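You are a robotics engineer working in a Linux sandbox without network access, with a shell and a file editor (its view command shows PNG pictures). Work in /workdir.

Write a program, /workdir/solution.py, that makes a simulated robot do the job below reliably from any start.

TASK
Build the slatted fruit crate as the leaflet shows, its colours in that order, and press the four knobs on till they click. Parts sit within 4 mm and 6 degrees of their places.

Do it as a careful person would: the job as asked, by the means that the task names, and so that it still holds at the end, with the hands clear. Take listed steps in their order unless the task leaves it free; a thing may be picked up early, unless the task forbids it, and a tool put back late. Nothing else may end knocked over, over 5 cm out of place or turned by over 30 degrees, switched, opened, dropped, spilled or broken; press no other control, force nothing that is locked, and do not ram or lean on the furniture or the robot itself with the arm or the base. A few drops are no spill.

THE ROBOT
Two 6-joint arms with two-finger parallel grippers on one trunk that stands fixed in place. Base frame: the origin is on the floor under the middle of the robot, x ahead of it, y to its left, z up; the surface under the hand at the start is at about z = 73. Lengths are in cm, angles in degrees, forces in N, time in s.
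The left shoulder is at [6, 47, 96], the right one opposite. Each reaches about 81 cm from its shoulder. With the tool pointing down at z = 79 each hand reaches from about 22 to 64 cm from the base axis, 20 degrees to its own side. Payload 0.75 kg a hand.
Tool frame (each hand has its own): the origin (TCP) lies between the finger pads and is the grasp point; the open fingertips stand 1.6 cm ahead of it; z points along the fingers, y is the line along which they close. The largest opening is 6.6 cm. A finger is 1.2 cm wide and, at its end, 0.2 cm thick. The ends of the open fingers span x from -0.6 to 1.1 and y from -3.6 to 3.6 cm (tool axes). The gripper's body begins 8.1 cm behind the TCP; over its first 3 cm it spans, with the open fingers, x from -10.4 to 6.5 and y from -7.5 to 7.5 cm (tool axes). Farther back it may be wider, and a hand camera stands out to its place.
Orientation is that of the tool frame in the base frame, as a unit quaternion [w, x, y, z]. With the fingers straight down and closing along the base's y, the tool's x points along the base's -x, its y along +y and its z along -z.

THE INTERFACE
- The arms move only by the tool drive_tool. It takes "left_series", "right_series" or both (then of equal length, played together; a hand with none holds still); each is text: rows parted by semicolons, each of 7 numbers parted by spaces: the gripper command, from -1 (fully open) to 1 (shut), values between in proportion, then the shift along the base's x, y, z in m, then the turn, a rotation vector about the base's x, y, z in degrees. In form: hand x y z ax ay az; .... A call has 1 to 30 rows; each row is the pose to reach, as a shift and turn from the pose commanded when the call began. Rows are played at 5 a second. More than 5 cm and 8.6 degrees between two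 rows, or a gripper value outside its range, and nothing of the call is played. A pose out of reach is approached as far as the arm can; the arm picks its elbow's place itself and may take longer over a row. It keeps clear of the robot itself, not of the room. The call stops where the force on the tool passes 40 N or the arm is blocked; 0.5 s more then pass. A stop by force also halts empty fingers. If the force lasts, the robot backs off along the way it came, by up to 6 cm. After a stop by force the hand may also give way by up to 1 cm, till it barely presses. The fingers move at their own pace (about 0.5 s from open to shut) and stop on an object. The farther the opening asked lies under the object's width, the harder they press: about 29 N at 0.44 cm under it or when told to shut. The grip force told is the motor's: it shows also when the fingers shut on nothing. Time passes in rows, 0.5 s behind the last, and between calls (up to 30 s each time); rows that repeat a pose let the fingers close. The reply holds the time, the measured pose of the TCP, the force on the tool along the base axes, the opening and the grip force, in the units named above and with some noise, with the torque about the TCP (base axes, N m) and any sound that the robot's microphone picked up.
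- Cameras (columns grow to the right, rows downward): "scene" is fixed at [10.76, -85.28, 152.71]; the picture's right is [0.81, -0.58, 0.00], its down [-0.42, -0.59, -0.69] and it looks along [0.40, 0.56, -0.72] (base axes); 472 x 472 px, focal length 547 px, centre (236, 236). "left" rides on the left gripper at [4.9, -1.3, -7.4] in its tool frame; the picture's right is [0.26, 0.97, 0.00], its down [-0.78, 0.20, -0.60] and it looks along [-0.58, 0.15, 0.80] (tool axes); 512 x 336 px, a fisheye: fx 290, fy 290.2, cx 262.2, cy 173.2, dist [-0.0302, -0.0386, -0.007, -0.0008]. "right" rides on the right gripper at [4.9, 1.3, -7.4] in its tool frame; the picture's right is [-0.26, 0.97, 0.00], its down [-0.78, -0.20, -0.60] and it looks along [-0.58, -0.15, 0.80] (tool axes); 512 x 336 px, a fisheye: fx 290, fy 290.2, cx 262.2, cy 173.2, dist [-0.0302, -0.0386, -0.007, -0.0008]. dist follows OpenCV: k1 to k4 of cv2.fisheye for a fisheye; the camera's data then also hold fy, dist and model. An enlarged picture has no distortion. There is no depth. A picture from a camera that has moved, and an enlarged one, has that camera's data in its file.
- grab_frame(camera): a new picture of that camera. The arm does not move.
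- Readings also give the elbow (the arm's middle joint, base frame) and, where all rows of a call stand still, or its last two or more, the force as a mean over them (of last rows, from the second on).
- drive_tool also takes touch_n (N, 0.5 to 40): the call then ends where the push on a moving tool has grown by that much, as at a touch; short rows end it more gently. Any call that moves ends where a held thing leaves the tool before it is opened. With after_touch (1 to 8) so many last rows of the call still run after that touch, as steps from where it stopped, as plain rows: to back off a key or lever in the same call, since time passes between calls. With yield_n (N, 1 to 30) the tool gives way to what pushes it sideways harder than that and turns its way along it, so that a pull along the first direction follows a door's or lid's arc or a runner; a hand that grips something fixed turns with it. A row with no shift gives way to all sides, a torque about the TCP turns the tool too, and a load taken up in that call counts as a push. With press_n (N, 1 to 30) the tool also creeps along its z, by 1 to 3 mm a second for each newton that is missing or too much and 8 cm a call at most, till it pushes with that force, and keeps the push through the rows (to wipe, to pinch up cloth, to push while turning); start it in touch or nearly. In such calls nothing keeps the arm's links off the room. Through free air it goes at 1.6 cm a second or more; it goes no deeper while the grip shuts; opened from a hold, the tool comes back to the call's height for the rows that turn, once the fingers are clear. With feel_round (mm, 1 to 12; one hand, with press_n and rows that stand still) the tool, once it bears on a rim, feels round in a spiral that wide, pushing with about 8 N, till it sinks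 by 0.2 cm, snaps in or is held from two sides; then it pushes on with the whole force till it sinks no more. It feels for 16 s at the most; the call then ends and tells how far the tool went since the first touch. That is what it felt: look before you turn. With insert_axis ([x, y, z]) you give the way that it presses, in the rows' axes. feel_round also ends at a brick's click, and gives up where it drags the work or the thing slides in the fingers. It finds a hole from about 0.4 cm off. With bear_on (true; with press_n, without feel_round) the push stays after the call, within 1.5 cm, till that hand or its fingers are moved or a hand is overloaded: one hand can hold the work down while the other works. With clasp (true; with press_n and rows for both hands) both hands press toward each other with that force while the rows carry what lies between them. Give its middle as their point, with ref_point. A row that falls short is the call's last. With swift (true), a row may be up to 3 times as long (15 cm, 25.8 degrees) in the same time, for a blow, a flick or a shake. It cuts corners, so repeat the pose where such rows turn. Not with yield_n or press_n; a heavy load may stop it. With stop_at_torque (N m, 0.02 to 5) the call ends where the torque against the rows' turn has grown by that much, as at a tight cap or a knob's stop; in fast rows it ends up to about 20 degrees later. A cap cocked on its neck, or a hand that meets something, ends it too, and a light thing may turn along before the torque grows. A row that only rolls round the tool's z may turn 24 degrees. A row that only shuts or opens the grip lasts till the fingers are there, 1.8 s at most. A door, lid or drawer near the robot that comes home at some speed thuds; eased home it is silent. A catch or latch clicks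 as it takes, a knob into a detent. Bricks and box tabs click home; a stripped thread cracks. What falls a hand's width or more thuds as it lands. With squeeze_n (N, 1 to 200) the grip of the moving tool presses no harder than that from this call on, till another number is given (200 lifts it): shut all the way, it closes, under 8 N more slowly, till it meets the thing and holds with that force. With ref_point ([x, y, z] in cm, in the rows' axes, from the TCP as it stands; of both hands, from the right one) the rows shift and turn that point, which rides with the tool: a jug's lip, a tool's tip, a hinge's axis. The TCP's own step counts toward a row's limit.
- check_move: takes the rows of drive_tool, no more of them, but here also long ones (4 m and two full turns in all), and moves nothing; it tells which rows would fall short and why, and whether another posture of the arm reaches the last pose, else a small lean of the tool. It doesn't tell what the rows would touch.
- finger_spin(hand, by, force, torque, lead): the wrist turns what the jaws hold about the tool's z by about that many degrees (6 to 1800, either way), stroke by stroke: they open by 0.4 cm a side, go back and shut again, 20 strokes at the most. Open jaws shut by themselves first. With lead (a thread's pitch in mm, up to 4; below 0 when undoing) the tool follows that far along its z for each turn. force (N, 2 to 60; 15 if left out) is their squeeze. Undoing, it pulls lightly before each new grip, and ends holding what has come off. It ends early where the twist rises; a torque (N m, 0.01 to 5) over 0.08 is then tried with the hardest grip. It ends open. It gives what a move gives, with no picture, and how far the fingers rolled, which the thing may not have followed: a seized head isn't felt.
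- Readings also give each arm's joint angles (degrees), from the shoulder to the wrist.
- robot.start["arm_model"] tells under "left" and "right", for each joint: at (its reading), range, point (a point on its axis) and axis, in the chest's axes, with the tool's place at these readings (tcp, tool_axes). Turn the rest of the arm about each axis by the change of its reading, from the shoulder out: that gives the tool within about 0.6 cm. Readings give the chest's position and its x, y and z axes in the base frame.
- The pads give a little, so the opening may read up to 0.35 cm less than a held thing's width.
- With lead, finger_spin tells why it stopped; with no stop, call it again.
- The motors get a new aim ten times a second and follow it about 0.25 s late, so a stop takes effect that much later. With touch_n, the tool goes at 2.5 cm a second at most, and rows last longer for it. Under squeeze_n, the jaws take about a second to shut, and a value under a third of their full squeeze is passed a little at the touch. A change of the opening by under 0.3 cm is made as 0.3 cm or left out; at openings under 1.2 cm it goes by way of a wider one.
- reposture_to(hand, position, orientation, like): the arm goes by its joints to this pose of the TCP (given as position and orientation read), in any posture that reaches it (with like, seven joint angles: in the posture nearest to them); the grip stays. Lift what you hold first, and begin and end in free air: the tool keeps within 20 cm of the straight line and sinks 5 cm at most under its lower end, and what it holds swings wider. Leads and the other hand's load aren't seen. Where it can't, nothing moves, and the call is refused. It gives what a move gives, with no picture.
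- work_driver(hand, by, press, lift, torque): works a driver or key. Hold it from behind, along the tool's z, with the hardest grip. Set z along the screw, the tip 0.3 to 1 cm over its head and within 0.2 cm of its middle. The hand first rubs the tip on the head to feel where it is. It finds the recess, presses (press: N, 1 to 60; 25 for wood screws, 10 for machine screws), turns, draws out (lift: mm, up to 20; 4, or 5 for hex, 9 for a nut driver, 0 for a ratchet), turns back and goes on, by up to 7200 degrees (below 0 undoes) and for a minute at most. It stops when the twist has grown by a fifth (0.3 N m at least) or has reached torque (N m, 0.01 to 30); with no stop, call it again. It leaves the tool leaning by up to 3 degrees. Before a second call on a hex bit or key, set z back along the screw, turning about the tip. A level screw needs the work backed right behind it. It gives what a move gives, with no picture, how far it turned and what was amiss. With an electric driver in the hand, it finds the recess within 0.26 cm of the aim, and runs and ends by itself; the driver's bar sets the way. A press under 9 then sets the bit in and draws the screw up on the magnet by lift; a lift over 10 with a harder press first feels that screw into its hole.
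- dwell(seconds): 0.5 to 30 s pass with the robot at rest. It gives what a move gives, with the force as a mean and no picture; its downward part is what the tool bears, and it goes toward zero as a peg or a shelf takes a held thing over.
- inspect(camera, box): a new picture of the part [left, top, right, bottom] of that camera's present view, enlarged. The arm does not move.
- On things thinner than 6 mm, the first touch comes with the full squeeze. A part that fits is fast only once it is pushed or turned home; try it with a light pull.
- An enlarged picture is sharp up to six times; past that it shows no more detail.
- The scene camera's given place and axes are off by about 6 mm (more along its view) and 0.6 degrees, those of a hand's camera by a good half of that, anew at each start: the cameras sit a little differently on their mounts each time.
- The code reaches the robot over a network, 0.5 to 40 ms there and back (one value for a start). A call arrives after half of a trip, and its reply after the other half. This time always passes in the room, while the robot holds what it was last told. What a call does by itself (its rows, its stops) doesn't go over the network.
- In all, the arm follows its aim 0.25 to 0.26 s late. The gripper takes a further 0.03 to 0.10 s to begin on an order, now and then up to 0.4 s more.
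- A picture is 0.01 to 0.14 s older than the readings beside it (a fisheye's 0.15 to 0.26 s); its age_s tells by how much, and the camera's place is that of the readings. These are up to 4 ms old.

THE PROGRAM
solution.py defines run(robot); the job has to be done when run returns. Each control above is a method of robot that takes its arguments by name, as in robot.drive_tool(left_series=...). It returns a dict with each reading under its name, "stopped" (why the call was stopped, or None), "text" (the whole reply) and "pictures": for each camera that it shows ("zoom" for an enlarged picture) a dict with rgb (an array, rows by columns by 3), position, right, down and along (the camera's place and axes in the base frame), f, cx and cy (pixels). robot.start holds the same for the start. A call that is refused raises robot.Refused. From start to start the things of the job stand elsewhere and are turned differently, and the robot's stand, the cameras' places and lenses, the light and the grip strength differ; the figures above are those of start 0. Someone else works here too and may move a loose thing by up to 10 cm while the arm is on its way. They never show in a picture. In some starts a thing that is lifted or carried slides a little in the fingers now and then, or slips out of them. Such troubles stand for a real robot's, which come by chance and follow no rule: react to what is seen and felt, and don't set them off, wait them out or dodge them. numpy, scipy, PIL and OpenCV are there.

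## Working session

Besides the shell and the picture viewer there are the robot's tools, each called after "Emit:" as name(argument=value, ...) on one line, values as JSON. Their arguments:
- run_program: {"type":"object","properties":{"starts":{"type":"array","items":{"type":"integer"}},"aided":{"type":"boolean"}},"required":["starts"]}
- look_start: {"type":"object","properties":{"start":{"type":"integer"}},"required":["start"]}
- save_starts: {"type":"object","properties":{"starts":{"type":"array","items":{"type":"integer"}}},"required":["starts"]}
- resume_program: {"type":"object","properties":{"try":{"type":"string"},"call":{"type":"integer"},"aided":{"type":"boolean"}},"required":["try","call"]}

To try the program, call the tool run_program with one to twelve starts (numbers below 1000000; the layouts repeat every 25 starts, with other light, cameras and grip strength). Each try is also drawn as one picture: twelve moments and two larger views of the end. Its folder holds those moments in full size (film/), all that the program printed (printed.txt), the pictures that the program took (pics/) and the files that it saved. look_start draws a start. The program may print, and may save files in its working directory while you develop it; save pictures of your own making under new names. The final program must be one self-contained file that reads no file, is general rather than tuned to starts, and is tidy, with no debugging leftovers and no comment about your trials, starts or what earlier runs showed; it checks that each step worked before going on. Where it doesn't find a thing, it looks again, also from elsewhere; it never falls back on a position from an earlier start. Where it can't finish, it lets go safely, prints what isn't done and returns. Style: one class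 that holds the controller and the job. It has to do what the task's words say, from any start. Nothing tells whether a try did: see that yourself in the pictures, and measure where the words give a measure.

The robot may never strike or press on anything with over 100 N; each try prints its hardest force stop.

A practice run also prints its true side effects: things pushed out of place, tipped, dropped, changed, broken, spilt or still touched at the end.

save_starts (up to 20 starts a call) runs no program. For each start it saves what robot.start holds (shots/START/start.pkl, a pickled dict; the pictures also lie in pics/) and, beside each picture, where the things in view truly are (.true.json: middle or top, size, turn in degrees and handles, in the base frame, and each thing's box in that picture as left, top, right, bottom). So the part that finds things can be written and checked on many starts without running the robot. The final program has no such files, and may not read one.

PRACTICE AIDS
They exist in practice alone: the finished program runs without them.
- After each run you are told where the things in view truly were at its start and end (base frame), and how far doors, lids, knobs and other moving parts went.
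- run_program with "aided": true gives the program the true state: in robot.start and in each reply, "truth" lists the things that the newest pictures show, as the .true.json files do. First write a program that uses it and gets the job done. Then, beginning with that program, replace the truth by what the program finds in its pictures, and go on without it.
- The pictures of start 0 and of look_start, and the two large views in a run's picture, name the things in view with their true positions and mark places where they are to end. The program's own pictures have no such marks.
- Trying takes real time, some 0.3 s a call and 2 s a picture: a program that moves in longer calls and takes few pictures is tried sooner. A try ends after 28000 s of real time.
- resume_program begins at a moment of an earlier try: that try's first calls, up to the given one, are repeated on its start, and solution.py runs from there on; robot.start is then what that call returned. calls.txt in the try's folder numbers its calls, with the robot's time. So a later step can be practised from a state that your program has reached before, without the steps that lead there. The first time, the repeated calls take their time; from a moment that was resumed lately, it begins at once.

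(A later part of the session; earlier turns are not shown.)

```bash
cd /workdir; cat src/c_move.py src/d_see.py
```

```text
    # Motion

    def play(self, arm, poses, **options):
        for first in range(0, len(poses), 30):
            batch = np.array(poses[first:first + 30])
            rows = np.c_[np.full(len(batch), 1 - 2 * arm.opening / OPEN), (batch[:, :3, 3] - arm.aim[:3, 3]) / 100,
                         turn_of(batch[:, :3, :3] @ arm.aim[:3, :3].T) / RAD]
            series = ";".join(" ".join(f"{value:.5f}" for value in row) for row in rows)
            self.now = self.robot.drive_tool(**{arm.hand + "_series": series}, **options)
            arm.aim = batch[-1]
            if self.now["stopped"]:
                arm.aim, arm.lag, arm.way = self.reading(arm), np.zeros(6), np.zeros(6)
                raise Setback(f"the {arm.hand} arm stopped: {self.now['stopped']}")

    def lead(self, arm, poses, pace=1.0):
        """Takes the tool through true poses. Each joint is commanded ahead by the lag that it showed last."""
        q, command, rows = self.angles(arm), self.joints(arm, arm.aim), []
        for goal in self.true_joints(arm, np.reshape(poses, (-1, 4, 4))):
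            way = np.where(abs(goal - q) > 0.06 * RAD, np.sign(goal - q), arm.way)
            arm.lag, arm.way, q = arm.lag + (way - arm.way) * SLACK, way, goal
            fine = self.forward(arm, np.linspace(command, goal + arm.lag, 21))
            steps = step_of(inverse(fine[:-1]) @ fine[1:])
            count = int(20 / pace * max(length(steps[:, :3]).max() / 4.6, length(steps[:, 3:]).max() / (8.2 * RAD))) + 1
            rows += list(self.forward(arm, np.linspace(command, goal + arm.lag, count + 1)[1:]))
            command = goal + arm.lag
        self.play(arm, rows)
        arm.lag = np.clip(command - self.angles(arm), -4 * RAD, 4 * RAD)

    def grip(self, arm, opening, **options):
        arm.opening = opening
        self.play(arm, [arm.aim], **options)
        return self.now[arm.hand + "_opening"]

    def travel(self, arm, goal):
        """Goes to a pose by way of the lowest level that passes over everything."""
        tops, ends, routes = self.heights(2.0), (self.tool(arm), goal), []
        for level in range(78, 112, 3):
            rises = [max(0, level - pose[2, 3]) for pose in ends]
            up, down = (self.raised(arm, pose, np.linspace(0, rise, int(np.ceil(rise / 4.4)) + 1))
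                        for pose, rise in zip(ends, rises))
            path = self.true_tool(arm, np.linspace(*self.true_joints(arm, np.array([up[-1], down[-1]])), 40))
            room = self.clearance(path, max(arm.opening, 2.4), tops)
            if arm.load:
                room = np.minimum(room, self.room(carry(path @ arm.hold, SHAPES[arm.load.kind].cloud), tops))
            cost = np.clip(2 - room, 0, 3).sum() + 0.02 * sum(rises)
            routes.append((cost + 30 * (rises[1] > 0 and np.isinf(self.strain(arm, down[-1]))), [*up[1:], *down[::-1]]))
        arm.parked = False
        self.lead(arm, min(routes, key=lambda route: route[0])[1])

    def park(self, arm):
        if not arm.parked:
            side = np.sign(arm.shoulder[1])
            self.travel(arm, frame(about(2, -20 * side * RAD) @ DOWN, [26, 42 * side, 108]))
            arm.parked = True

    def visit(self, arm, goal, opening=None):
        self.park(self.left if arm is self.right else self.right)
        arm.opening = opening or arm.opening
        self.travel(arm, goal)

    def sink(self, arm, goal, rises, give=0.5):
        """Comes down on a pose in ever shorter steps, so that the joints' lags are learnt on the way.
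        Tells whether it got there without being held up by more than so much."""
        for number, rise in enumerate(rises):
            pose = self.raised(arm, goal, rise)
            self.lead(arm, pose)
            if number > 1 and self.tool(arm)[2, 3] > pose[2, 3] + give:
                return False
        return True

    def lift(self, arm, *rises, pace=1.0):
        self.lead(arm, self.raised(arm, self.tool(arm), np.array(rises)), pace)
    # Cameras

    @staticmethod
    def camera_frame(picture):
        axes = np.array([picture["right"], picture["down"], picture["along"]]).T
        return frame(turn(turn_of(axes)), picture["position"])

    def new_view(self, picture, arm, whole=None):
        """A picture with its camera's true pose; an enlarged one of a hand's camera refers to the whole one."""
        view = Record(rgb=picture["rgb"], arm=arm, camera=arm.hand if arm else "scene", dist=picture.get("dist"),
                      given=self.camera_frame(picture), centre=np.array([picture["cx"], picture["cy"]]),
                      focal=np.array([picture["f"], picture.get("fy") or picture["f"]]), masks=np.zeros((0, 6, 4)))
        if arm:
            view.q = whole.q if whole else self.joints(arm, view.given @ inverse(arm.mount))
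            view.zoom = inverse(whole.given) @ view.given if whole else np.eye(4)
            view.opening = self.now[arm.hand + "_opening"]
        self.locate(view)
        return view

    def look(self, arm):
        self.now = self.robot.dwell(seconds=0.5)
        return self.new_view(self.robot.grab_frame(camera=arm.hand)["pictures"][arm.hand], arm)

    def enlarge(self, whole, place, half):
        """An enlarged view of what lies within that many cm of a place."""
        size = np.array(whole.rgb.shape[1::-1])
        side = int(np.clip(2 * half * whole.focal[0] / length(place - whole.pose[:3, 3]), 60, 200))
        left, top = np.clip(np.int32(pixels(whole, place) - side / 2), 0, size - side).tolist()
        reply = self.robot.inspect(camera=whole.camera, box=[left, top, left + side, top + side])
        return self.new_view(reply["pictures"]["zoom"], whole.arm, whole)

    def locate(self, view):
        if view.arm is None:
            view.pose = self.scene_error @ view.given
            return
        view.tool = self.true_tool(view.arm, view.q)
        view.pose = view.tool @ view.arm.mount @ step_frame(view.arm.errors[6:12]) @ view.zoom
        view.masks = np.array([planes_of(finger(side, view.opening, 0.8)) for side in (-1, 1)]) @ inverse(view.tool)

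    def colours(self, view, points):
        """The white-balanced colours at rows of points, and whether the picture holds them."""
        spots = pixels(view, points).astype(np.float32)
        within = ((spots > 1) & (spots < np.array(view.rgb.shape[1::-1]) - 2)).all(-1)
        if view.dist is not None:
            within &= length((spots - view.centre) / view.focal) < 0.88
        colours = cv2.remap(view.rgb.astype(np.float32), spots, None, cv2.INTER_LINEAR)
        return colours * self.balance.get(view.camera, 1), within

    def balance_white(self, views):
        points = np.dstack([GRID[66:132:2, 110:320:2], np.full((33, 105), MAT)])
        self.balance = {}
        for camera in {view.camera for view in views}:
            seen = [self.colours(view, points) for view in views if view.camera == camera]
            colours = np.vstack([colours[within] for colours, within in seen])
            bright = colours[colours.min(1) >= np.percentile(colours.min(1), 75)]
            white = np.median(bright[bright.max(1) <= max(250, np.percentile(bright.max(1), 20))], 0)
            self.balance[camera] = (white.mean() / white).astype(np.float32)

    @staticmethod
    def find_holes(view):
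        """The sight lines to dark spots in coloured surroundings that have the size of a slat's hole."""
        value = cv2.GaussianBlur(view.rgb.max(2).astype(np.float32), (0, 0), 0.6)
        around = cv2.morphologyEx(value, cv2.MORPH_CLOSE, cv2.getStructuringElement(cv2.MORPH_ELLIPSE, (21, 21)))
        dark = (around - value) / (around + 10)
        _, label, stats, _ = cv2.connectedComponentsWithStats(np.uint8(dark > 0.42))
        found = []
        for number, (x, y, w, h, area) in enumerate(stats):
            margin = min(x, y, value.shape[1] - x - w, value.shape[0] - y - h)
            if area < max(7, 0.5 * w * h) or max(w, h) > 21 or margin < 4:
                continue
            box = np.s_[y - 3:y + h + 3, x - 3:x + w + 3]
            near = cv2.dilate(np.uint8(label[box] == number), np.ones((3, 3)))
            ring = view.rgb[box][cv2.dilate(near, np.ones((3, 3))) > near].astype(float)
            if np.percentile(ring.min(1) / (ring.max(1) + 1), 70) > 0.75 or np.percentile(ring.max(1), 15) < 50:
                continue
            moments = cv2.moments(np.clip((dark[box] - 0.2) / 0.4, 0, 1) * near)
            spot = np.array([moments["m10"], moments["m01"]]) / moments["m00"] + [x - 3, y - 3]
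            place = on_level(view.pose, rays(view, spot), MAT + THICK)
            size = np.pi * abs(np.linalg.det(pixels(view, place + 0.48 * np.eye(3)[:2]) - spot))
            if 0.35 * size < area < 1.9 * size and 15 < place[0] < 80 and -75 < place[1] < 50:
                found.append(spot)
        return rays(view, np.reshape(found, (-1, 2)))

    @staticmethod
    def find_fingertips(views):
        """The sight lines to the upper corners of the open fingers, which are all that stays dark in every view."""
        brightest = np.max([view.rgb.max(2) for view in views], 0).astype(np.float32)
        dark = cv2.resize(brightest, None, fx=4, fy=4, interpolation=cv2.INTER_CUBIC) < 135
        _, label = cv2.connectedComponents(np.uint8(dark))
        corners = []
        for side in (-1, 1):
            u, v = np.int32(4 * pixels(views[0], carry(views[0].tool, [0.6, side * 3.5, 0.5])))
            spots = np.argwhere(label == label[v, u])[:, ::-1]
            corners.append((spots[(spots @ [-0.6 * side, -0.8]).argmax()] - 1.5) / 4)
        return rays(views[0], np.array(corners))

    def calibrate(self, views):
        """Adjusts both arms' errors, the cameras' mounts and the holes' places till all views agree on the holes."""
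        groups = [[view for view in views if view.camera == camera] for camera in ("right", "left", "scene")]
        views, arms = sum(groups, []), (self.right, self.left)
        holes = [self.find_holes(view) for view in views]
        marks = np.zeros((0, 3))
        for view, sights in zip(views, holes):
            for place in on_level(view.pose, sights, MAT + THICK) if view.arm is None else []:
                if length(marks - place).min(initial=9) > 1:
                    marks = np.vstack([marks, place])
        if len(marks) < 6:
            raise Setback("too few holes in the scene camera's view")
        nudges = turn(combos(range(-7, 8), range(-7, 8), range(-6, 7, 2)).T * RAD)
        poses = [view.pose for view in views]
        for k, (view, sights) in enumerate(zip(views, holes)):
            if view.arm and len(sights):
                miss = 1 - (sights @ np.swapaxes(nudges, 1, 2) @ unit(carry(inverse(view.pose), marks)).T).max(2)
                poses[k] = view.pose @ frame(nudges[np.exp(-miss / RAD ** 2).sum(1).argmax()])
        usual = np.r_[np.array([1, 1, 1, 2, 2, 2]) * RAD, [0.4] * 3, [0.6 * RAD] * 3, [0.5] * 3, [0.2 * RAD] * 3,
                      np.array([0.15, 0.15, 0.6, 0.6]) * RAD]
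        usual = np.r_[usual, usual, [0.8] * 3, [0.7 * RAD] * 3]
        readings = [np.array([view.q for view in group]) for group in groups[:2]]
        fixed = np.array([view.given for view in groups[2]])
        tips = np.array([self.find_fingertips(group) for group in groups[:2]])

        def cameras(errors):
            hands = [self.true_tool(arm, q, own) @ arm.mount @ step_frame(own[6:12])
                     for arm, q, own in zip(arms, readings, (errors[:22], errors[22:44]))]
            return np.concatenate(hands + [fixed[0] @ step_frame(errors[44:]) @ inverse(fixed[0]) @ fixed])

        def misfit(unknown):
            pose, places = cameras(unknown[:50] * usual)[seen_in], unknown[50:].reshape(-1, 3)
            way = unit(np.einsum("nji,nj->ni", pose[:, :3, :3], places[mark] - pose[:, :3, 3]))
            level = (places[:, 2] - np.median(places[:, 2])) * (3 if stage > 1 else 0.1)
            corners = [unit(carry(inverse(arm.mount @ step_frame((unknown[:50] * usual)[first:first + 6])), TIP_CORNERS))
                       for arm, first in zip(arms, (6, 28))]
            return np.r_[((way - sight) * sharpness).ravel(), 0.15 * unknown[:50], level, 60 * (corners - tips).ravel()]

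        found = np.zeros(50)
        for stage, (gate, scale) in enumerate(((1.5, 2), (1.0, 1), (0.7, 0.4), (0.35, 0.3))):
            matches = []
            for k, sights in enumerate(holes):
                for ray in sights if stage or len(sights) > 4 or views[k].arm is None else []:
                    off = length(np.cross(carry(inverse(poses[k]), marks), ray))
                    if off.min() < gate:
                        matches.append((k, off.argmin(), *ray))
                    elif stage == 2 and off.min() > 2:
                        matches.append((k, len(marks), *ray))
                        marks = np.vstack([marks, on_level(poses[k], ray, MAT + THICK)])
            matches = np.array(matches)
            kept = np.bincount(matches[:, 1].astype(int), minlength=len(marks)) >= 3
            if kept.sum() < 6:
                raise Setback("the cameras do not agree on the holes")
            matches, marks = matches[kept[matches[:, 1].astype(int)]], marks[kept]
            seen_in, mark = matches[:, 0].astype(int), (np.cumsum(kept) - 1)[matches[:, 1].astype(int)]
            sight, sharpness = matches[:, 2:], np.array([min(view.focal[0], 900) for view in views])[seen_in, None]
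            result = least_squares(misfit, np.r_[found, marks.ravel()], loss="cauchy" if stage else "soft_l1",
                                   f_scale=scale, max_nfev=25, ftol=1e-4)
            found, marks = result.x[:50], result.x[50:].reshape(-1, 3)
            poses = cameras(found * usual)
        misses = length(result.fun[:3 * len(mark)].reshape(-1, 3))
        for arm in arms:
            own = misses[[views[k].arm is arm for k in seen_in]]
            if (own < 1.5).sum() < 25:
                raise Setback(f"the {arm.hand} arm's views do not agree on the holes")
        errors = found * usual
        lift = MAT + THICK - np.median(marks[:, 2])
        errors[[14, 36]] += lift
        self.right.errors, self.left.errors = errors[:22], errors[22:44]
        self.scene_error = shifted(poses[-1], lift * UP) @ inverse(fixed[-1])
        for view in views:
            self.locate(view)

    # Fitting shapes to pictures

    def things(self):
        return self.parts + ([self.crate] if self.crate else [])

    def solids(self, without, place):
        """The planes of the other things' pieces round a place, with the colour of each piece."""
        things = [thing for thing in self.things() if thing is not without and length(thing.pose[:3, 3] - place) < 35]
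        planes = [SHAPES[thing.kind].planes @ inverse(thing.pose) for thing in things]
        colours = [thing.colour for thing, own in zip(things, planes) for _ in own]
        return np.concatenate(planes + [np.zeros((0, 6, 4))]), np.array(colours, str)

    def edge_shifts(self, part, pose, view, reach, others, noise):
< truncated lines 255-271 >
...sks), bool)]
        own_entry[np.arange(len(usable)), shape.owners[usable]] = np.inf
        usable = ~(foreign < np.where(alike, np.inf, 1)).any(1) & (own_entry.min(1) > np.where(outline, 9e9, 0.97))
        place, across, outline, wall = place[usable], across[usable], outline[usable], wall[usable, None]
        if not len(place):
            return None
        scale = length(pixels(view, place + 0.01 * across) - pixels(view, place)) / 0.01 + 1e-6
        step = np.maximum(0.7 / scale, reach / 9)
        colours, within = self.colours(view, place[:, None] + np.arange(-12, 13)[:, None] * (across * step[:, None])[:, None])
        like = likeness(colours, part.colour)
        inner, outer = (like[:, 0:19] + like[:, 1:20]) / 2, (like[:, 5:24] + like[:, 6:25]) / 2
        slope = length(colours[:, 4:23] - colours[:, 2:21])
        darker = colours[:, 4:23].sum(2) < colours[:, 2:21].sum(2)
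        contrast = np.where(outline[:, None], 1 - 0.85 * outer, outer)
        contrast = inner * np.where(wall, np.maximum(darker, contrast * (wall < 0)), contrast)
        score = slope * contrast * np.exp(-(np.arange(-9, 10) * step[:, None] / (reach + 1 / scale[:, None])) ** 2)
        rows, best = np.arange(len(place)), np.clip(score.argmax(1), 1, 17)
        around = np.stack([slope[rows, best + k] for k in (-1, 0, 1)])
        bend = np.minimum(around[0] - 2 * around[1] + around[2], -1e-3)
        shift = (best - 9 + np.clip(0.5 * (around[0] - around[2]) / bend, -1, 1)) * step
        strength = np.clip((score[rows, best] - 4) / 16, 0, 1)
        keep = within[:, 8:17].all(1) & within[rows, best + 1] & within[rows, best + 5]
        keep &= ~gripper_black(colours[:, 7:12]).all(1)
        return Record(place=place[keep], across=across[keep], shift=shift[keep], scale=scale[keep],
                      spread=np.hypot(0.5 / scale[keep], noise), strength=strength[keep], outline=outline[keep])

    def fit(self, part, views, pose, doubt, reaches, noise=0.03):
        """Moves a part's shape onto its edges in the views, starting from a pose with this doubt (cm, degrees,
        along it, across and up). Returns the pose, the share of its outline that agrees, and how much of it was in view."""
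        members = [(part, np.eye(4), noise)]
        if part is self.crate:
            members += [(other, other.seat, noise + 0.05) for other in self.parts if other.state == "built"]
        others, prior = [self.solids(member, pose[:3, 3]) for member, _, _ in members], pose
        level = np.kron(np.eye(2), about(0, roll_of(pose)))
        stiffness = level.T / (np.array(doubt) * [1, 1, 1, RAD, RAD, RAD]) ** 2 @ level
        for reach in reaches:
            found = [self.edge_shifts(member, pose @ seat, view, reach, around, play)
                     for (member, seat, play), around in zip(members, others) for view in views]
            found = [edges for edges in found if edges and len(edges.place)]
            if not found:
                return prior, 0.0, 0
            place, across, shift, scale, spread, strength, outline = (
                np.concatenate([getattr(edges, name) for edges in found])
                for name in ("place", "across", "shift", "scale", "spread", "strength", "outline"))
            share = np.concatenate([np.full(len(edges.place), min(1, 30 / len(edges.place))) for edges in found])
            normal, lever = across @ pose[:3, :3], carry(inverse(pose), place)
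            rows, step = np.c_[normal, np.cross(lever, normal)], np.zeros(6)
            drift = step_of(inverse(prior) @ pose)
            for blur in (reach / 2, reach / 4, reach / 8, reach / 8):
                weight = strength * share / spread ** 2 / (1 + ((rows @ step - shift) / np.hypot(spread, blur)) ** 2) ** 2
                step = np.linalg.solve(rows.T * weight @ rows + stiffness, rows.T * weight @ shift - stiffness @ drift)
            pose = pose @ step_frame(step)
        agrees = strength * np.exp(-((rows @ step - shift) / (2 * spread)) ** 2)
        weight = outline * np.minimum(scale, 15)
        return pose, float(agrees @ weight / (weight.sum() + 1e-9)), int(outline.sum())

    # The map of the table

    def top_view(self, views):
        """For each colour, the share of the views that show it in each cell just over the mat."""
        points = np.dstack([GRID, np.full(GRID.shape[:2], MAT + 0.25)])
        total = np.full(GRID.shape[:2], 1e-3, np.float32)
        shares = {name: 0 * total for name in list(HUES) + ["white"]}
        for view in views:
            colours, within = self.colours(view, points)
            way = points[within] - view.pose[:3, 3]
            colours = colours[within]
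            weight = np.minimum(view.focal[0] / length(way), 10) * unit(way)[:, 2] ** 2
            weight *= ~gripper_black(colours)
            weight *= entry(view.masks, view.pose[:3, 3], points[within]).min(1, initial=9) > 1
            total[within] += weight
            for name in HUES:
                shares[name][within] += weight * likeness(colours, name)
            shares["white"][within] += weight * (colours.min(1) > 0.86 * colours.max(1))
        return {name: share / total for name, share in shares.items()}

    @staticmethod
    def footprint(centre, yaw, half, cells=GRID):
        local = (cells - centre) @ about(2, yaw)[:2, :2]
        return np.clip((half - abs(local)) / CELL + 0.5, 0, 1).prod(-1).astype(np.float32)

    def match(self, share, half, yaws, rim=1.0):
        """For each cell, how well a rectangle there covers a share map while its rim does not, and at which yaw."""
        span = np.arange(-int((length(half) + rim) / CELL) - 1, int((length(half) + rim) / CELL) + 2) * CELL
        cells, scores = np.stack(np.meshgrid(span, span, indexing="ij"), -1), []
        for yaw in yaws:
            body, wider = (self.footprint(0, yaw, size, cells) for size in (half, half + rim))
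            kernel = body / body.sum() - 0.5 * (wider - body) / (wider - body).sum()
            scores.append(cv2.filter2D(share, -1, kernel, borderType=cv2.BORDER_CONSTANT))
        return np.max(scores, 0), yaws[np.argmax(scores, 0)]

    def cover(self, thing, margin, pose=None):
        """The cells under a thing and within the margin round it."""
        pose = thing.pose if pose is None else pose
        flat = carry(pose, SHAPES[thing.kind].corners)[:, :2] @ about(2, yaw_of(pose))[:2, :2]
        centre = about(2, yaw_of(pose))[:2, :2] @ (flat.min(0) + flat.max(0)) / 2
        return self.footprint(centre, yaw_of(pose), np.ptp(flat, axis=0) / 2 + margin) > 0.5

    def ground(self, places, margin=0.0):
        on_mat = (abs((places[..., :2] - self.mat[:2, 3]) @ self.mat[:2, :2]) < MAT_HALF + margin).all(-1)
        return np.where(on_mat, MAT, TABLE)

    def map_furniture(self, shares):
        scores, yaws = self.match(shares["white"] - shares["table"], MAT_HALF, np.arange(-12, 12.1, 0.5) * RAD, 3)
        centre, yaw = GRID.reshape(-1, 2)[scores.argmax()], yaws.flat[scores.argmax()]
        if scores.max() < 0.4:
            raise Setback("the mat is not in view")
        self.mat = frame(about(2, yaw), [*centre, MAT])
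        top = np.maximum(shares["table"], self.footprint(centre, yaw, MAT_HALF + 0.5))
        self.table = cv2.morphologyEx(np.uint8(top > 0.5), cv2.MORPH_OPEN, np.ones((3, 3)))

    def map_floor(self):
        """The heights of table, mat and robot stand. What hides the table behind the mat is the leaning leaflet."""
        floor = np.where(GRID[..., 0] < 18.5, 84, self.ground(GRID, 0.5))
        local = (GRID - self.mat[:2, 3]) @ self.mat[:2, :2]
        hidden = (self.table == 0) & (local[..., 0] > MAT_HALF[0]) & (abs(local[..., 1]) < MAT_HALF[1])
        for thing in self.things():
            hidden &= ~self.cover(thing, 1.5)
        hidden = cv2.morphologyEx(np.uint8(hidden), cv2.MORPH_OPEN, np.ones((9, 9)))
        count, label, stats, _ = cv2.connectedComponentsWithStats(hidden)
        if count > 1:
            outline = cv2.convexHull(GRID[label == 1 + stats[1:, 4].argmax()].astype(np.float32))[:, 0]
            sides = np.roll(outline, -1, 0) - outline
            facing = (abs(unit(sides)[:, 1]) > 0.8) & (outline[:, 0] + sides[:, 0] / 2 < outline[:, 0].mean())
            front = sides[(length(sides) * facing).argmax()]
            axes = about(2, wrap(np.arctan2(-front[0], front[1]), np.pi))[:2, :2]
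            flat, cells = outline @ axes, GRID @ axes
            behind = (cells[..., 0] - flat[:, 0].min()) * (abs(cells[..., 1] - np.clip(cells[..., 1], flat[:, 1].min(), flat[:, 1].max())) < 1.5)
            floor = np.maximum(floor, TABLE + np.minimum(1.8 * behind, 27))
        self.floor = floor.astype(np.float32)
        _, label, stats, _ = cv2.connectedComponentsWithStats(cv2.morphologyEx(self.table, cv2.MORPH_OPEN, np.ones((9, 9))))
        low, high = np.percentile(GRID[label == 1 + stats[1:, 4].argmax()], [0.5, 99.5], axis=0)
        self.table = ((GRID > low + 1.5) & (GRID < high - 1.5)).all(-1)

    def recognise(self, part, centre, yaw, views):
        """Tries the ways in which a part can lie at this place and keeps the one that fits best."""
        flat = frame(about(2, yaw), [*centre, self.ground(centre)])
        if part.kind == "crate":
            guesses = [(flat, (1, 1, 0.1, 0.5, 0.5, 5))]
        elif part.kind == "knob":
            guesses = [(shifted(flat, 1.1 * UP), (1, 1, 0.2, 1, 1, 1))]
            guesses += [(flat @ frame(about(2, way * RAD) @ about(0, 100 * RAD), 1.15 * UP), (1, 1, 0.4, 12, 3, 20))
                        for way in range(0, 360, 45)]
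        else:
            ways = [(0, 0, 0.7), (30, 0, 0.9), (-30, 0, 0.9), (90, 0, 1.1)] if part.kind != "handle" else [
                (0, 0, 0.7)] + [(side * 97, side * off, 1.2) for side in (-1, 1) for off in (0, 1.7, 3.2)]
            guesses = [(flat @ frame(about(0, roll * RAD), [0, off, rise]), (1, 1, 0.5, 10, 3, 5)) for roll, off, rise in ways]
            if np.ptp(self.ground(carry(flat, SHAPES[part.kind].corners))) == 0:
                guesses.insert(0, (guesses[0][0], (1, 1, 0.03, 0.3, 0.2, 5)))
        views = sorted(views, key=lambda view: -self.worth(view, flat[:3, 3]))[:10]
        part.quality = -1
        for guess, doubt in guesses:
            pose, quality, _ = self.fit(part, views, guess, doubt, (1.0, 0.6, 0.4, 0.25, 0.25), 0.05)
            if quality > part.quality + (0.005 if part.kind == "knob" and part.quality > 0 and lying(part.pose) else 0.06):
                part.pose, part.quality = knob_pose(pose) if part.kind == "knob" else pose, quality
            if part.quality > 0.82 and not lying(part.pose):
                break

    def relocate(self, part, views, doubt, guesses=()):
        """Corrects the pose of a part that should be where it was or at one of the guesses; tells how well it fits."""
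        best, place = 0.0, part.pose[:3, 3]
        views = sorted(views, key=lambda view: -self.worth(view, place))[:10]
        for guess in (part.pose, *guesses):
            pose, quality, count = self.fit(part, views, guess, doubt, (0.9, 0.6, 0.35, 0.2, 0.15))
            if count >= 6 and quality > max(0.4, best + 0.03):
                part.pose, best = pose, quality
            if best > 0.8:
                break
        for other in self.parts if part is self.crate else []:
            if other.state == "built":
                other.pose = part.pose @ other.seat
        return best

    def worth(self, view, place):
        """How large a view shows a place; zero where it does not show it."""
        shown = self.colours(view, place[None, None])[1].all() and entry(view.masks, view.pose[:3, 3], place).min(initial=9) > 1
        return shown * view.focal[0] / length(place - view.pose[:3, 3])

    def detect(self, kind, colour, count, share, views):
        """The best so many things of a kind on the table; each is added to the known parts as it is found."""
        size = np.ptp(SHAPES[kind].corners, axis=0)[:2]
        scores, yaws = self.match(share, size / 2 - 0.2 * (kind == "knob"), np.arange(0, 1 if kind == "knob" else 180, 3) * RAD)
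        scores[~self.reachable_cells()] = 0
        found = []
        for _ in range(count + 7):
            if scores.max() < 0.25 or sum(part.quality > 0.5 for part in found) >= count:
                break
            centre, yaw = GRID.reshape(-1, 2)[scores.argmax()], yaws.flat[scores.argmax()]
            part = Record(kind=kind, colour=colour, state="loose")
            self.recognise(part, centre, yaw, views)
            scores[length(GRID - centre) < 2] = 0
            if part.quality > 0.5:
                scores[self.cover(part, 0.7)] = 0
            found.append(part)
        kept = []
        for part in sorted(found, key=lambda part: -part.quality):
            own = self.cover(part, -0.3)
            if part.quality > 0.27 and not any((own & self.cover(other, -0.3)).sum() > 0.3 * own.sum() for other in kept):
                kept.append(part)
        return kept[:count]

    def reachable_cells(self):
        return np.min([length(GRID - arm.shoulder[:2]) for arm in (self.left, self.right)], 0) < 82

    def map_crate(self, shares, views):
        if self.crate and self.relocate(self.crate, views, (0.5, 0.5, 0.1, 0.3, 0.3, 3)):
            return
        crates = self.detect("crate", "wood", 1, shares["wood"], views)
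        if not crates:
            raise Setback("the crate floor is not in view")
        if self.crate is None:
            self.crate = crates[0]
        ways = [crates[0].pose @ frame(about(2, way)) for way in (0, np.pi)]
        if not self.relocate(self.crate, views, (1, 1, 0.1, 0.5, 0.5, 5), ways):
            raise Setback("the crate is not in view")

    def map_seats(self, views):
        """Finds parts that are on the posts although they were not seen to get there."""
        step = next((step for step in STEPS if self.free_seats(step)), None)
        for seat in self.free_seats(step) if step else []:
            place = self.crate.pose @ seat
            part = Record(kind=step.kind, colour=step.colour, pose=place, state="built", seat=seat)
            guesses = [shifted(place, rise * UP) for rise in np.arange(0.7, POST_TOP + 1 - seat[2, 3], 0.7)]
            if self.relocate(part, views, (0.08, 0.08, 0.5, 2, 3, 0.5), guesses) > 0.6:
                miss = self.miss(part.pose, part.kind, seat)
                if miss[:, 2].min() > -0.4 and length(miss[:, :2]).max() < 0.4:
                    self.parts.append(part)

    def map_parts(self, shares, views):
        """Finds all parts that are not built in."""
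        needed = 2 * LEAFLET + 4 * [("knob", "red")]
        for kind, colour in dict.fromkeys(needed):
            count = needed.count((kind, colour)) - sum((part.kind, part.colour) == (kind, colour) for part in self.parts)
            if count:
                self.parts += self.detect(kind, colour, count, shares[colour] * ~self.cover(self.crate, 0.3), views)
```

```bash
cd /workdir; sed -n 178,202p src/d_see.py; cat src/e_plan.py
```

```text
        planes = [SHAPES[thing.kind].planes @ inverse(thing.pose) for thing in things]
        colours = [thing.colour for thing, own in zip(things, planes) for _ in own]
        return np.concatenate(planes + [np.zeros((0, 6, 4))]), np.array(colours, str)

    def edge_shifts(self, part, pose, view, reach, others, noise):
        """Seeks the part's visible edges within reach of where the pose puts them."""
        shape, eye = SHAPES[part.kind], view.pose[:3, 3]
        place, along, one, other, outside = np.swapaxes(shape.edges @ pose[:3, :3].T, 0, 1)
        place = place + pose[:3, 3]
        sight = unit(place - eye)
        facing = np.stack([(one * sight).sum(1), (other * sight).sum(1)])
        outline = (facing[0] < 0) != (facing[1] < 0)
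        crease = (facing.max(0) < -0.15) & ((one * other).sum(1) < 0.6)
        across = unit(np.cross(along, sight))
        across *= np.sign((across * outside).sum(1))[:, None]
        wall = np.where(other.any(1), 0, np.where((outside * sight).sum(1) < 0, 1, -1))
        usable = np.flatnonzero((outline | crease) & (length(np.cross(along, sight)) > 0.2))
        place, across, outline, wall = place[usable], across[usable], outline[usable], wall[usable]
        own = shape.planes @ inverse(pose)
        beside = place + 0.12 * across * outline[:, None]
        own_entry, foreign = entry(own, eye, beside), entry(np.concatenate([others[0], view.masks]), eye, beside)
        alike = np.r_[others[1] == part.colour, np.zeros(len(view.masks), bool)]
        own_entry[np.arange(len(usable)), shape.owners[usable]] = np.inf
        usable = ~(foreign < np.where(alike, np.inf, 1)).any(1) & (own_entry.min(1) > np.where(outline, 9e9, 0.97))
        place, across, outline, wall = place[usable], across[usable], outline[usable], wall[usable, None]
    # Planning

    def heights(self, margin, without=None):
        """The height of what stands in each cell, with all things widened by the margin."""
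        tops = np.zeros_like(self.floor)
        for thing in self.things():
            for piece in SHAPES[thing.kind].pieces if thing is not without and thing.state != "held" else []:
                corners = carry(thing.pose, piece)
                outline = cv2.convexHull(np.int32(np.stack(cells_of(corners)[::-1], -1)))
                tops = np.maximum(tops, cv2.fillConvexPoly(0 * tops, outline, float(corners[:, 2].max())))
        widening = cv2.getStructuringElement(cv2.MORPH_ELLIPSE, 2 * (2 * round(margin / CELL) + 1,))
        return np.maximum(cv2.dilate(tops, widening), self.floor)

    @staticmethod
    def room(points, tops):
        return (points[..., 2] - tops[cells_of(points)]).min(-1)

    def clearance(self, tools, opening, tops, body_tops=None):
        """How far the gripper stays over everything in each pose."""
        pads = carry(tools, FINGER_SKIN + np.multiply.outer(opening, FINGER_SIDE))
        body = self.room(carry(tools, BODY_SKIN), tops if body_tops is None else body_tops)
        return np.minimum(self.room(pads, tops), body)

    def grasps(self, arm, part, building):
        """The best way to take a part for each way of holding it. Closing pads square up a part that they meet askew."""
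        roll, on_side, hole = roll_of(part.pose), lying(part.pose), HOLE[part.kind]
        point, flips, width, height, depth = part.pose[:3, 3], (0, 180), 2.2, THICK, 0.55
        offsets = [3.4 - hole] if building else hole * np.array([-0.8, -0.45, 0, 0.45, 0.8])
        pitches = (0, -10, -20) if building else (0, -12, 12, -24, 24, -36, 36, -48)
        leans, skews = ([0], [0]) if building else (range(-16, 17, 8), range(-32, 33, 8))
        if part.kind == "knob":
            offsets, leans, skews, roll, width, height, depth = [0], [0], [0], 0, 2.3, 0.6, 0.65
            flips = (-90, 90) if on_side else range(0, 360, 15)
            pitches = (0, -10, 10, -20, 20, -30) if building else (0, -15, 15, -30, 30, -42, 42, -50)
        elif on_side:
            roll, width, height = roll - np.sign(roll) * np.pi / 2, THICK, 2.2
            if part.kind == "handle":
                point, offsets, width, height = carry(part.pose, [0, 0, 3.5]), (-1.2, 0, 1.2), 1.2, 1.4
        offset, flip, pitch, lean, skew, play = combos(offsets, flips, pitches, leans, skews, (0.45, 0.75, 1.3))
        point = point + np.outer(offset * np.cos(flip * RAD), part.pose[:3, 0])
        wrist, slant = about(2, flip * RAD) @ about(1, pitch * RAD) @ DOWN, about(2, skew * RAD) @ about(0, lean * RAD)
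        tools, askew = pinching(about(2, yaw_of(part.pose)) @ slant @ wrist, point, depth), abs(lean * RAD - roll)
        opening = width + 2 * play
        if part.kind != "knob":
            pads = carry(pinching(slant @ wrist, np.zeros(3), depth), FINGER_SKIN)
            spread = (slant @ wrist)[:, 1:2, 1] * FINGER_SIDE[:, 1]
            clear = (width * np.cos(roll) + height * abs(np.sin(roll))) / 2 + play[:, None]
            needs = np.where(pads[..., 2] < height / 2 + 0.3, (clear * np.sign(spread) - pads[..., 1]) / spread, 0)
            one, other = needs.reshape(len(needs), 2, -1).max(2).T / 2
            tools, opening = shifted(tools, (other - one)[:, None] / 2 * tools[:, :3, 1]), one + other
        cost = (self.strain(arm, tools) + 0.015 * abs(pitch) + 0.07 * abs(skew) + 0.02 * abs(lean) + 3 * askew
                + 0.08 * abs(offset) + 0.05 * (offset > 0) + (0.2 + 0.02 * abs(skew)) * (play < 1) + 1.5 * (play < 0.5))
        for tool in self.botched:
            cost += 3 * ((abs(tools - tool) * [6, 6, 6, 1]).max((1, 2)) < 1)
        good = np.flatnonzero(np.isfinite(cost) & (askew < (0.1 if building else 0.6)) & (opening < OPEN))
        room = self.clearance(tools[good], opening[good], self.heights(0.6, part), self.heights(0.6))
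        back = np.full(len(cost), 9.0)
        back[good] = np.clip(0.25 - room, 0, None) / -tools[good, 2, 2]
        bite = ((depth - back) * np.cos(pitch * RAD) + 0.4 * abs(np.sin(pitch * RAD))
                + (height * np.cos(askew) - width * np.sin(askew)) / 2)
        deeper = np.clip(0.6 - bite, 0, np.minimum(back, 0.3)) * (not building)
        back, bite = back - deeper, bite + deeper * np.cos(pitch * RAD)
        tools = shifted(tools, -back[:, None] * tools[:, :3, 2])
        squared = pinching(about(2, yaw_of(part.pose)) @ about(0, roll) @ wrist, point, depth - back)
        cost = np.where(bite > (0.6 if building else 0.2), cost + 8 * np.clip(0.8 - bite, 0, None), np.inf)
        variants = 3 * len(leans) * len(skews)
        best = np.arange(0, len(cost), variants) + cost.reshape(-1, variants).argmin(1)
        best = best[np.isfinite(cost[best])]
        return Record(tools=tools[best], holds=inverse(squared[best]) @ part.pose, opening=opening[best],
                      cost=cost[best], width=width)

    def cheapest(self, arm, part, goals, costs, building, grasps=None):
        """The cheapest way for an arm to take a part and let go of it in one of the goal poses, if there is any."""
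        grasps = grasps or self.grasps(arm, part, building)
        reverse, tops = inverse(grasps.holds), self.heights(0.6, part)
        wrists = carry(goals, reverse[:, :3, 3] - arm.links[2] * reverse[:, :3, 2])
        lowest = np.min([carry(goals, carry(reverse, corner))[..., 2] for corner in BODY[:, 1::2].reshape(-1, 3)], 0)
        pairs = np.argwhere((length(wrists - arm.shoulder) < REACH) & (lowest > self.ground(goals[:, None, :3, 3]) - 0.5))
        pairs = pairs[np.argsort(costs[pairs[:, 0]] + grasps.cost[pairs[:, 1]])][:40000]
        best = None
        for goal, grasp in (pairs[first:first + 800].T for first in range(0, len(pairs), 800)):
            cost = costs[goal] + grasps.cost[grasp]
            if best and best.cost < cost[0] + 0.5:
                break
            tools = goals[goal] @ reverse[grasp]
            rise = self.crate.pose[2, 3] + POST_TOP + 4.5 - goals[goal, 2, 3] if building else 2
            cost += np.maximum(self.strain(arm, tools), self.strain(arm, shifted(tools, np.multiply.outer(rise, UP))))
            good = np.flatnonzero(np.isfinite(cost))
            drop = np.zeros(len(cost))
            drop[good] = np.clip(0.1 - self.clearance(tools[good], grasps.width + 1.2, tops), 0, None)
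            allowed = 0.6 if not building else 0.1 if part.kind == "knob" else 3.0
            cost = np.where(drop < allowed, cost + drop / allowed, np.inf)
            k = cost.argmin()
            if cost[k] < (best.cost if best else np.inf):
                best = Record(arm=arm, part=part, cost=cost[k], number=goal[k], goal=goals[goal[k]], width=grasps.width,
                              tool=grasps.tools[grasp[k]], hold=grasps.holds[grasp[k]], opening=grasps.opening[grasp[k]])
        return best

    def spots(self, part, aside):
        """Free places for a part: the poses in which it is let go, those in which it comes to rest, and their costs."""
        knob = part.kind == "knob"
        x, y, yaw = combos(np.arange(25, 64, 1.5), np.arange(-74, 20, 1.5), np.arange(0, 360, 15) * RAD)
        places = frame(about(2, yaw), np.c_[x, y, self.ground(np.c_[x, y])])
        taken = self.reserved | (self.heights(0, part) > MAT + 0.2) | self.cover(self.crate, 1.5)
        under = cells_of(carry(places, spine_of(part.kind)))
        space, mat = depth_in(~taken)[under], self.ground(GRID) == MAT
        firm = np.where(places[:, 2, 3:] == MAT, depth_in(mat)[under] + np.r_[9, 9, 7 * [1], 9, 9], depth_in(~mat)[under])
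        space = np.minimum(space, firm + 0.4) * (depth_in(self.table)[under] > 3)
        keep = space.min(1) > (5.5 if lying(part.pose) and not knob else 3.4)
        places, space = places[keep], np.minimum(space[keep], 7).mean(1)
        flat = shifted(places, -SHAPES[part.kind].corners[:, 2].min() * UP)
        ready, tops = np.full(len(flat), np.inf), self.heights(1.0, part)
        for pitch in (0, -10, -20):
            tools = flat @ pinching(about(1, pitch * RAD) @ DOWN, [0 if knob else 3.4 - HOLE[part.kind], 0, 0], 0.3)
            strain = self.strain(self.right, shifted(tools, 0.7 * unit(tools[:, :3, 3] - self.right.shoulder))) - 0.04 * pitch
            for part_of in np.array_split(np.flatnonzero(np.isfinite(strain) & np.isinf(ready)), 12):
                ready[part_of] = np.where(self.clearance(tools[part_of], 3.8, tops) > 0, strain[part_of], np.inf)
        far = 7 + 0.3 * abs(length(places[:, :2, 3] - self.right.shoulder[:2]) - 38)
        costs = 0.015 * length(places[:, :3, 3] - part.pose[:3, 3])
        if aside:
            costs += 0.7 * space + 2 * (places[:, 1, 3] > -22) * (not knob)
        else:
            costs -= 0.3 * space
        ways = [(0, 0, np.minimum(ready, far))]
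        if lying(part.pose):
            roll = roll_of(part.pose) / RAD
            leans = {"knob": (0, 10, 20), "handle": (16, 20)}.get(part.kind, (45,))
            ways = [(np.sign(roll) * lean, 0, ways[0][2] + 0.03 * lean) for lean in leans] + [(roll, roll, far + 9)]
        poses = []
        for rolls in zip(*((held, rest) for held, rest, _ in ways)):
            turned = about(0, np.array(rolls) * RAD)
            rise = -(SHAPES[part.kind].corners @ turned[:, 2].T).min(0)
            poses.append((places @ frame(turned, np.outer(rise, UP))[:, None]).reshape(-1, 4, 4))
        return poses[0], poses[1], np.concatenate([costs + extra for _, _, extra in ways])

    def plan_move(self, parts, aside=False):
        """The cheapest way to lay one of the parts where the right hand takes it better."""
        plans = []
        for part in parts:
            goals, rests, costs = self.spots(part, aside)
            for plan in filter(None, (self.cheapest(arm, part, goals, costs, False) for arm in (self.right, self.left))):
                plan.rest, plan.aside = rests[plan.number], aside
                plans.append(plan)
        return min(plans, key=lambda plan: plan.cost, default=None)

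    def plan_pull(self, stuck):
        """The way of the crate floor to where the right hand reaches all posts upright and the middle stays free
        for passing parts on, and the parts that crowd it."""
        loose, start = [part for part in self.parts if part.state == "loose"], self.crate.pose
        x, y, swing = combos(np.arange(30, 53, 1.5), np.arange(-35, -13, 1.5), np.arange(-90, 91, 10) * RAD)
        steps = np.vstack([np.zeros(3), np.c_[x - start[0, 3], y - start[1, 3], swing]])
        paths = steps[:, None] * np.linspace(0, 1, 9)[:, None]
        paths = frame(about(2, paths[..., 2]) @ start[:3, :3], start[:3, 3] + paths * [1, 1, 0])
        posts, back, moved = carry(paths[:, -1], POSTS), inverse(paths), steps.any(1)
        second, farthest = np.sort(length(posts[..., :2] - self.right.shoulder[:2]))[:, 2:].T
        overhang = (abs(carry(inverse(self.mat), posts)[..., :2]) - MAT_HALF).max((1, 2))
        excess = np.array([farthest - 54, farthest - 59, second - 54, overhang + 1.5, posts[..., 1].max(1) + 12])
        cost = [0.6, 6, 3, 4, 0.6] @ np.clip(excess, 0, None) + 0.03 * length(steps[:, :2]) + 2 * abs(steps[:, 2]) + 6 * moved
        cost += 60 * (self.floor[cells_of(carry(paths, 1.2 * POSTS))] > MAT + 0.1)[:, 1:].any((1, 2)) * moved
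        crowding = []
        for part in loose:
            local = carry(back, carry(part.pose, spine_of(part.kind)))[..., :2]
            apart = length(np.clip(abs(local) - [10.9, 7.9], 0, None)).min(-1) - 1.1
            swept = (apart < np.minimum(1.5, apart[:, :1] - 0.2)).any(1)
            margin = 12 if lying(part.pose) else {"handle": 6, "knob": 4.5}.get(part.kind, 2.5)
            crowding.append(swept | (apart[:, -1] < margin) & moved)
            cost += crowding[-1] * (0.7 if part.kind == "knob" else 1.3) + 40 * swept * any(part is other for other in stuck)
        for best in np.argsort(cost)[:60]:
            grip = self.plan_crate_grip(paths[best]) if moved[best] else np.eye(4)
            if grip is not None:
                return Record(path=paths[best], grip=grip, needed=moved[best],
                              crowd=[part for part, near in zip(loose, crowding) if near[best]])
        raise Setback("the crate floor cannot be gripped")

    def plan_crate_grip(self, path):
        """The right tool's pose in the crate's frame, with the fingers round one of the floor's beams."""
        side, offset, flip, pitch, lean = combos((-1, 1), np.arange(-10, 10.1, 1), (0, 180), range(-40, 41, 10), range(-30, 31, 10))
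        grips = pinching(about(0, lean * RAD) @ about(2, flip * RAD) @ about(1, pitch * RAD) @ DOWN,
                         np.c_[offset, side * POST_Y, 1.3 + 0 * side], 0.3)
        cost = self.strain(self.right, path[::4, None] @ grips).max(0) + 0.08 * abs(lean) + 0.02 * abs(pitch) + 0.05 * abs(offset)
        good = np.flatnonzero(np.isfinite(cost))
        room = self.clearance(path[0] @ grips[good], 4.2, self.heights(0.3), self.heights(0.7))
        cost = np.where(room > -0.35, cost[good] + 3 * np.clip(0.1 - room, 0, None), np.inf)
        if np.isfinite(cost).any():
            return shifted(grips[good[cost.argmin()]], max(0, 0.1 - room[cost.argmin()]) * UP)
```

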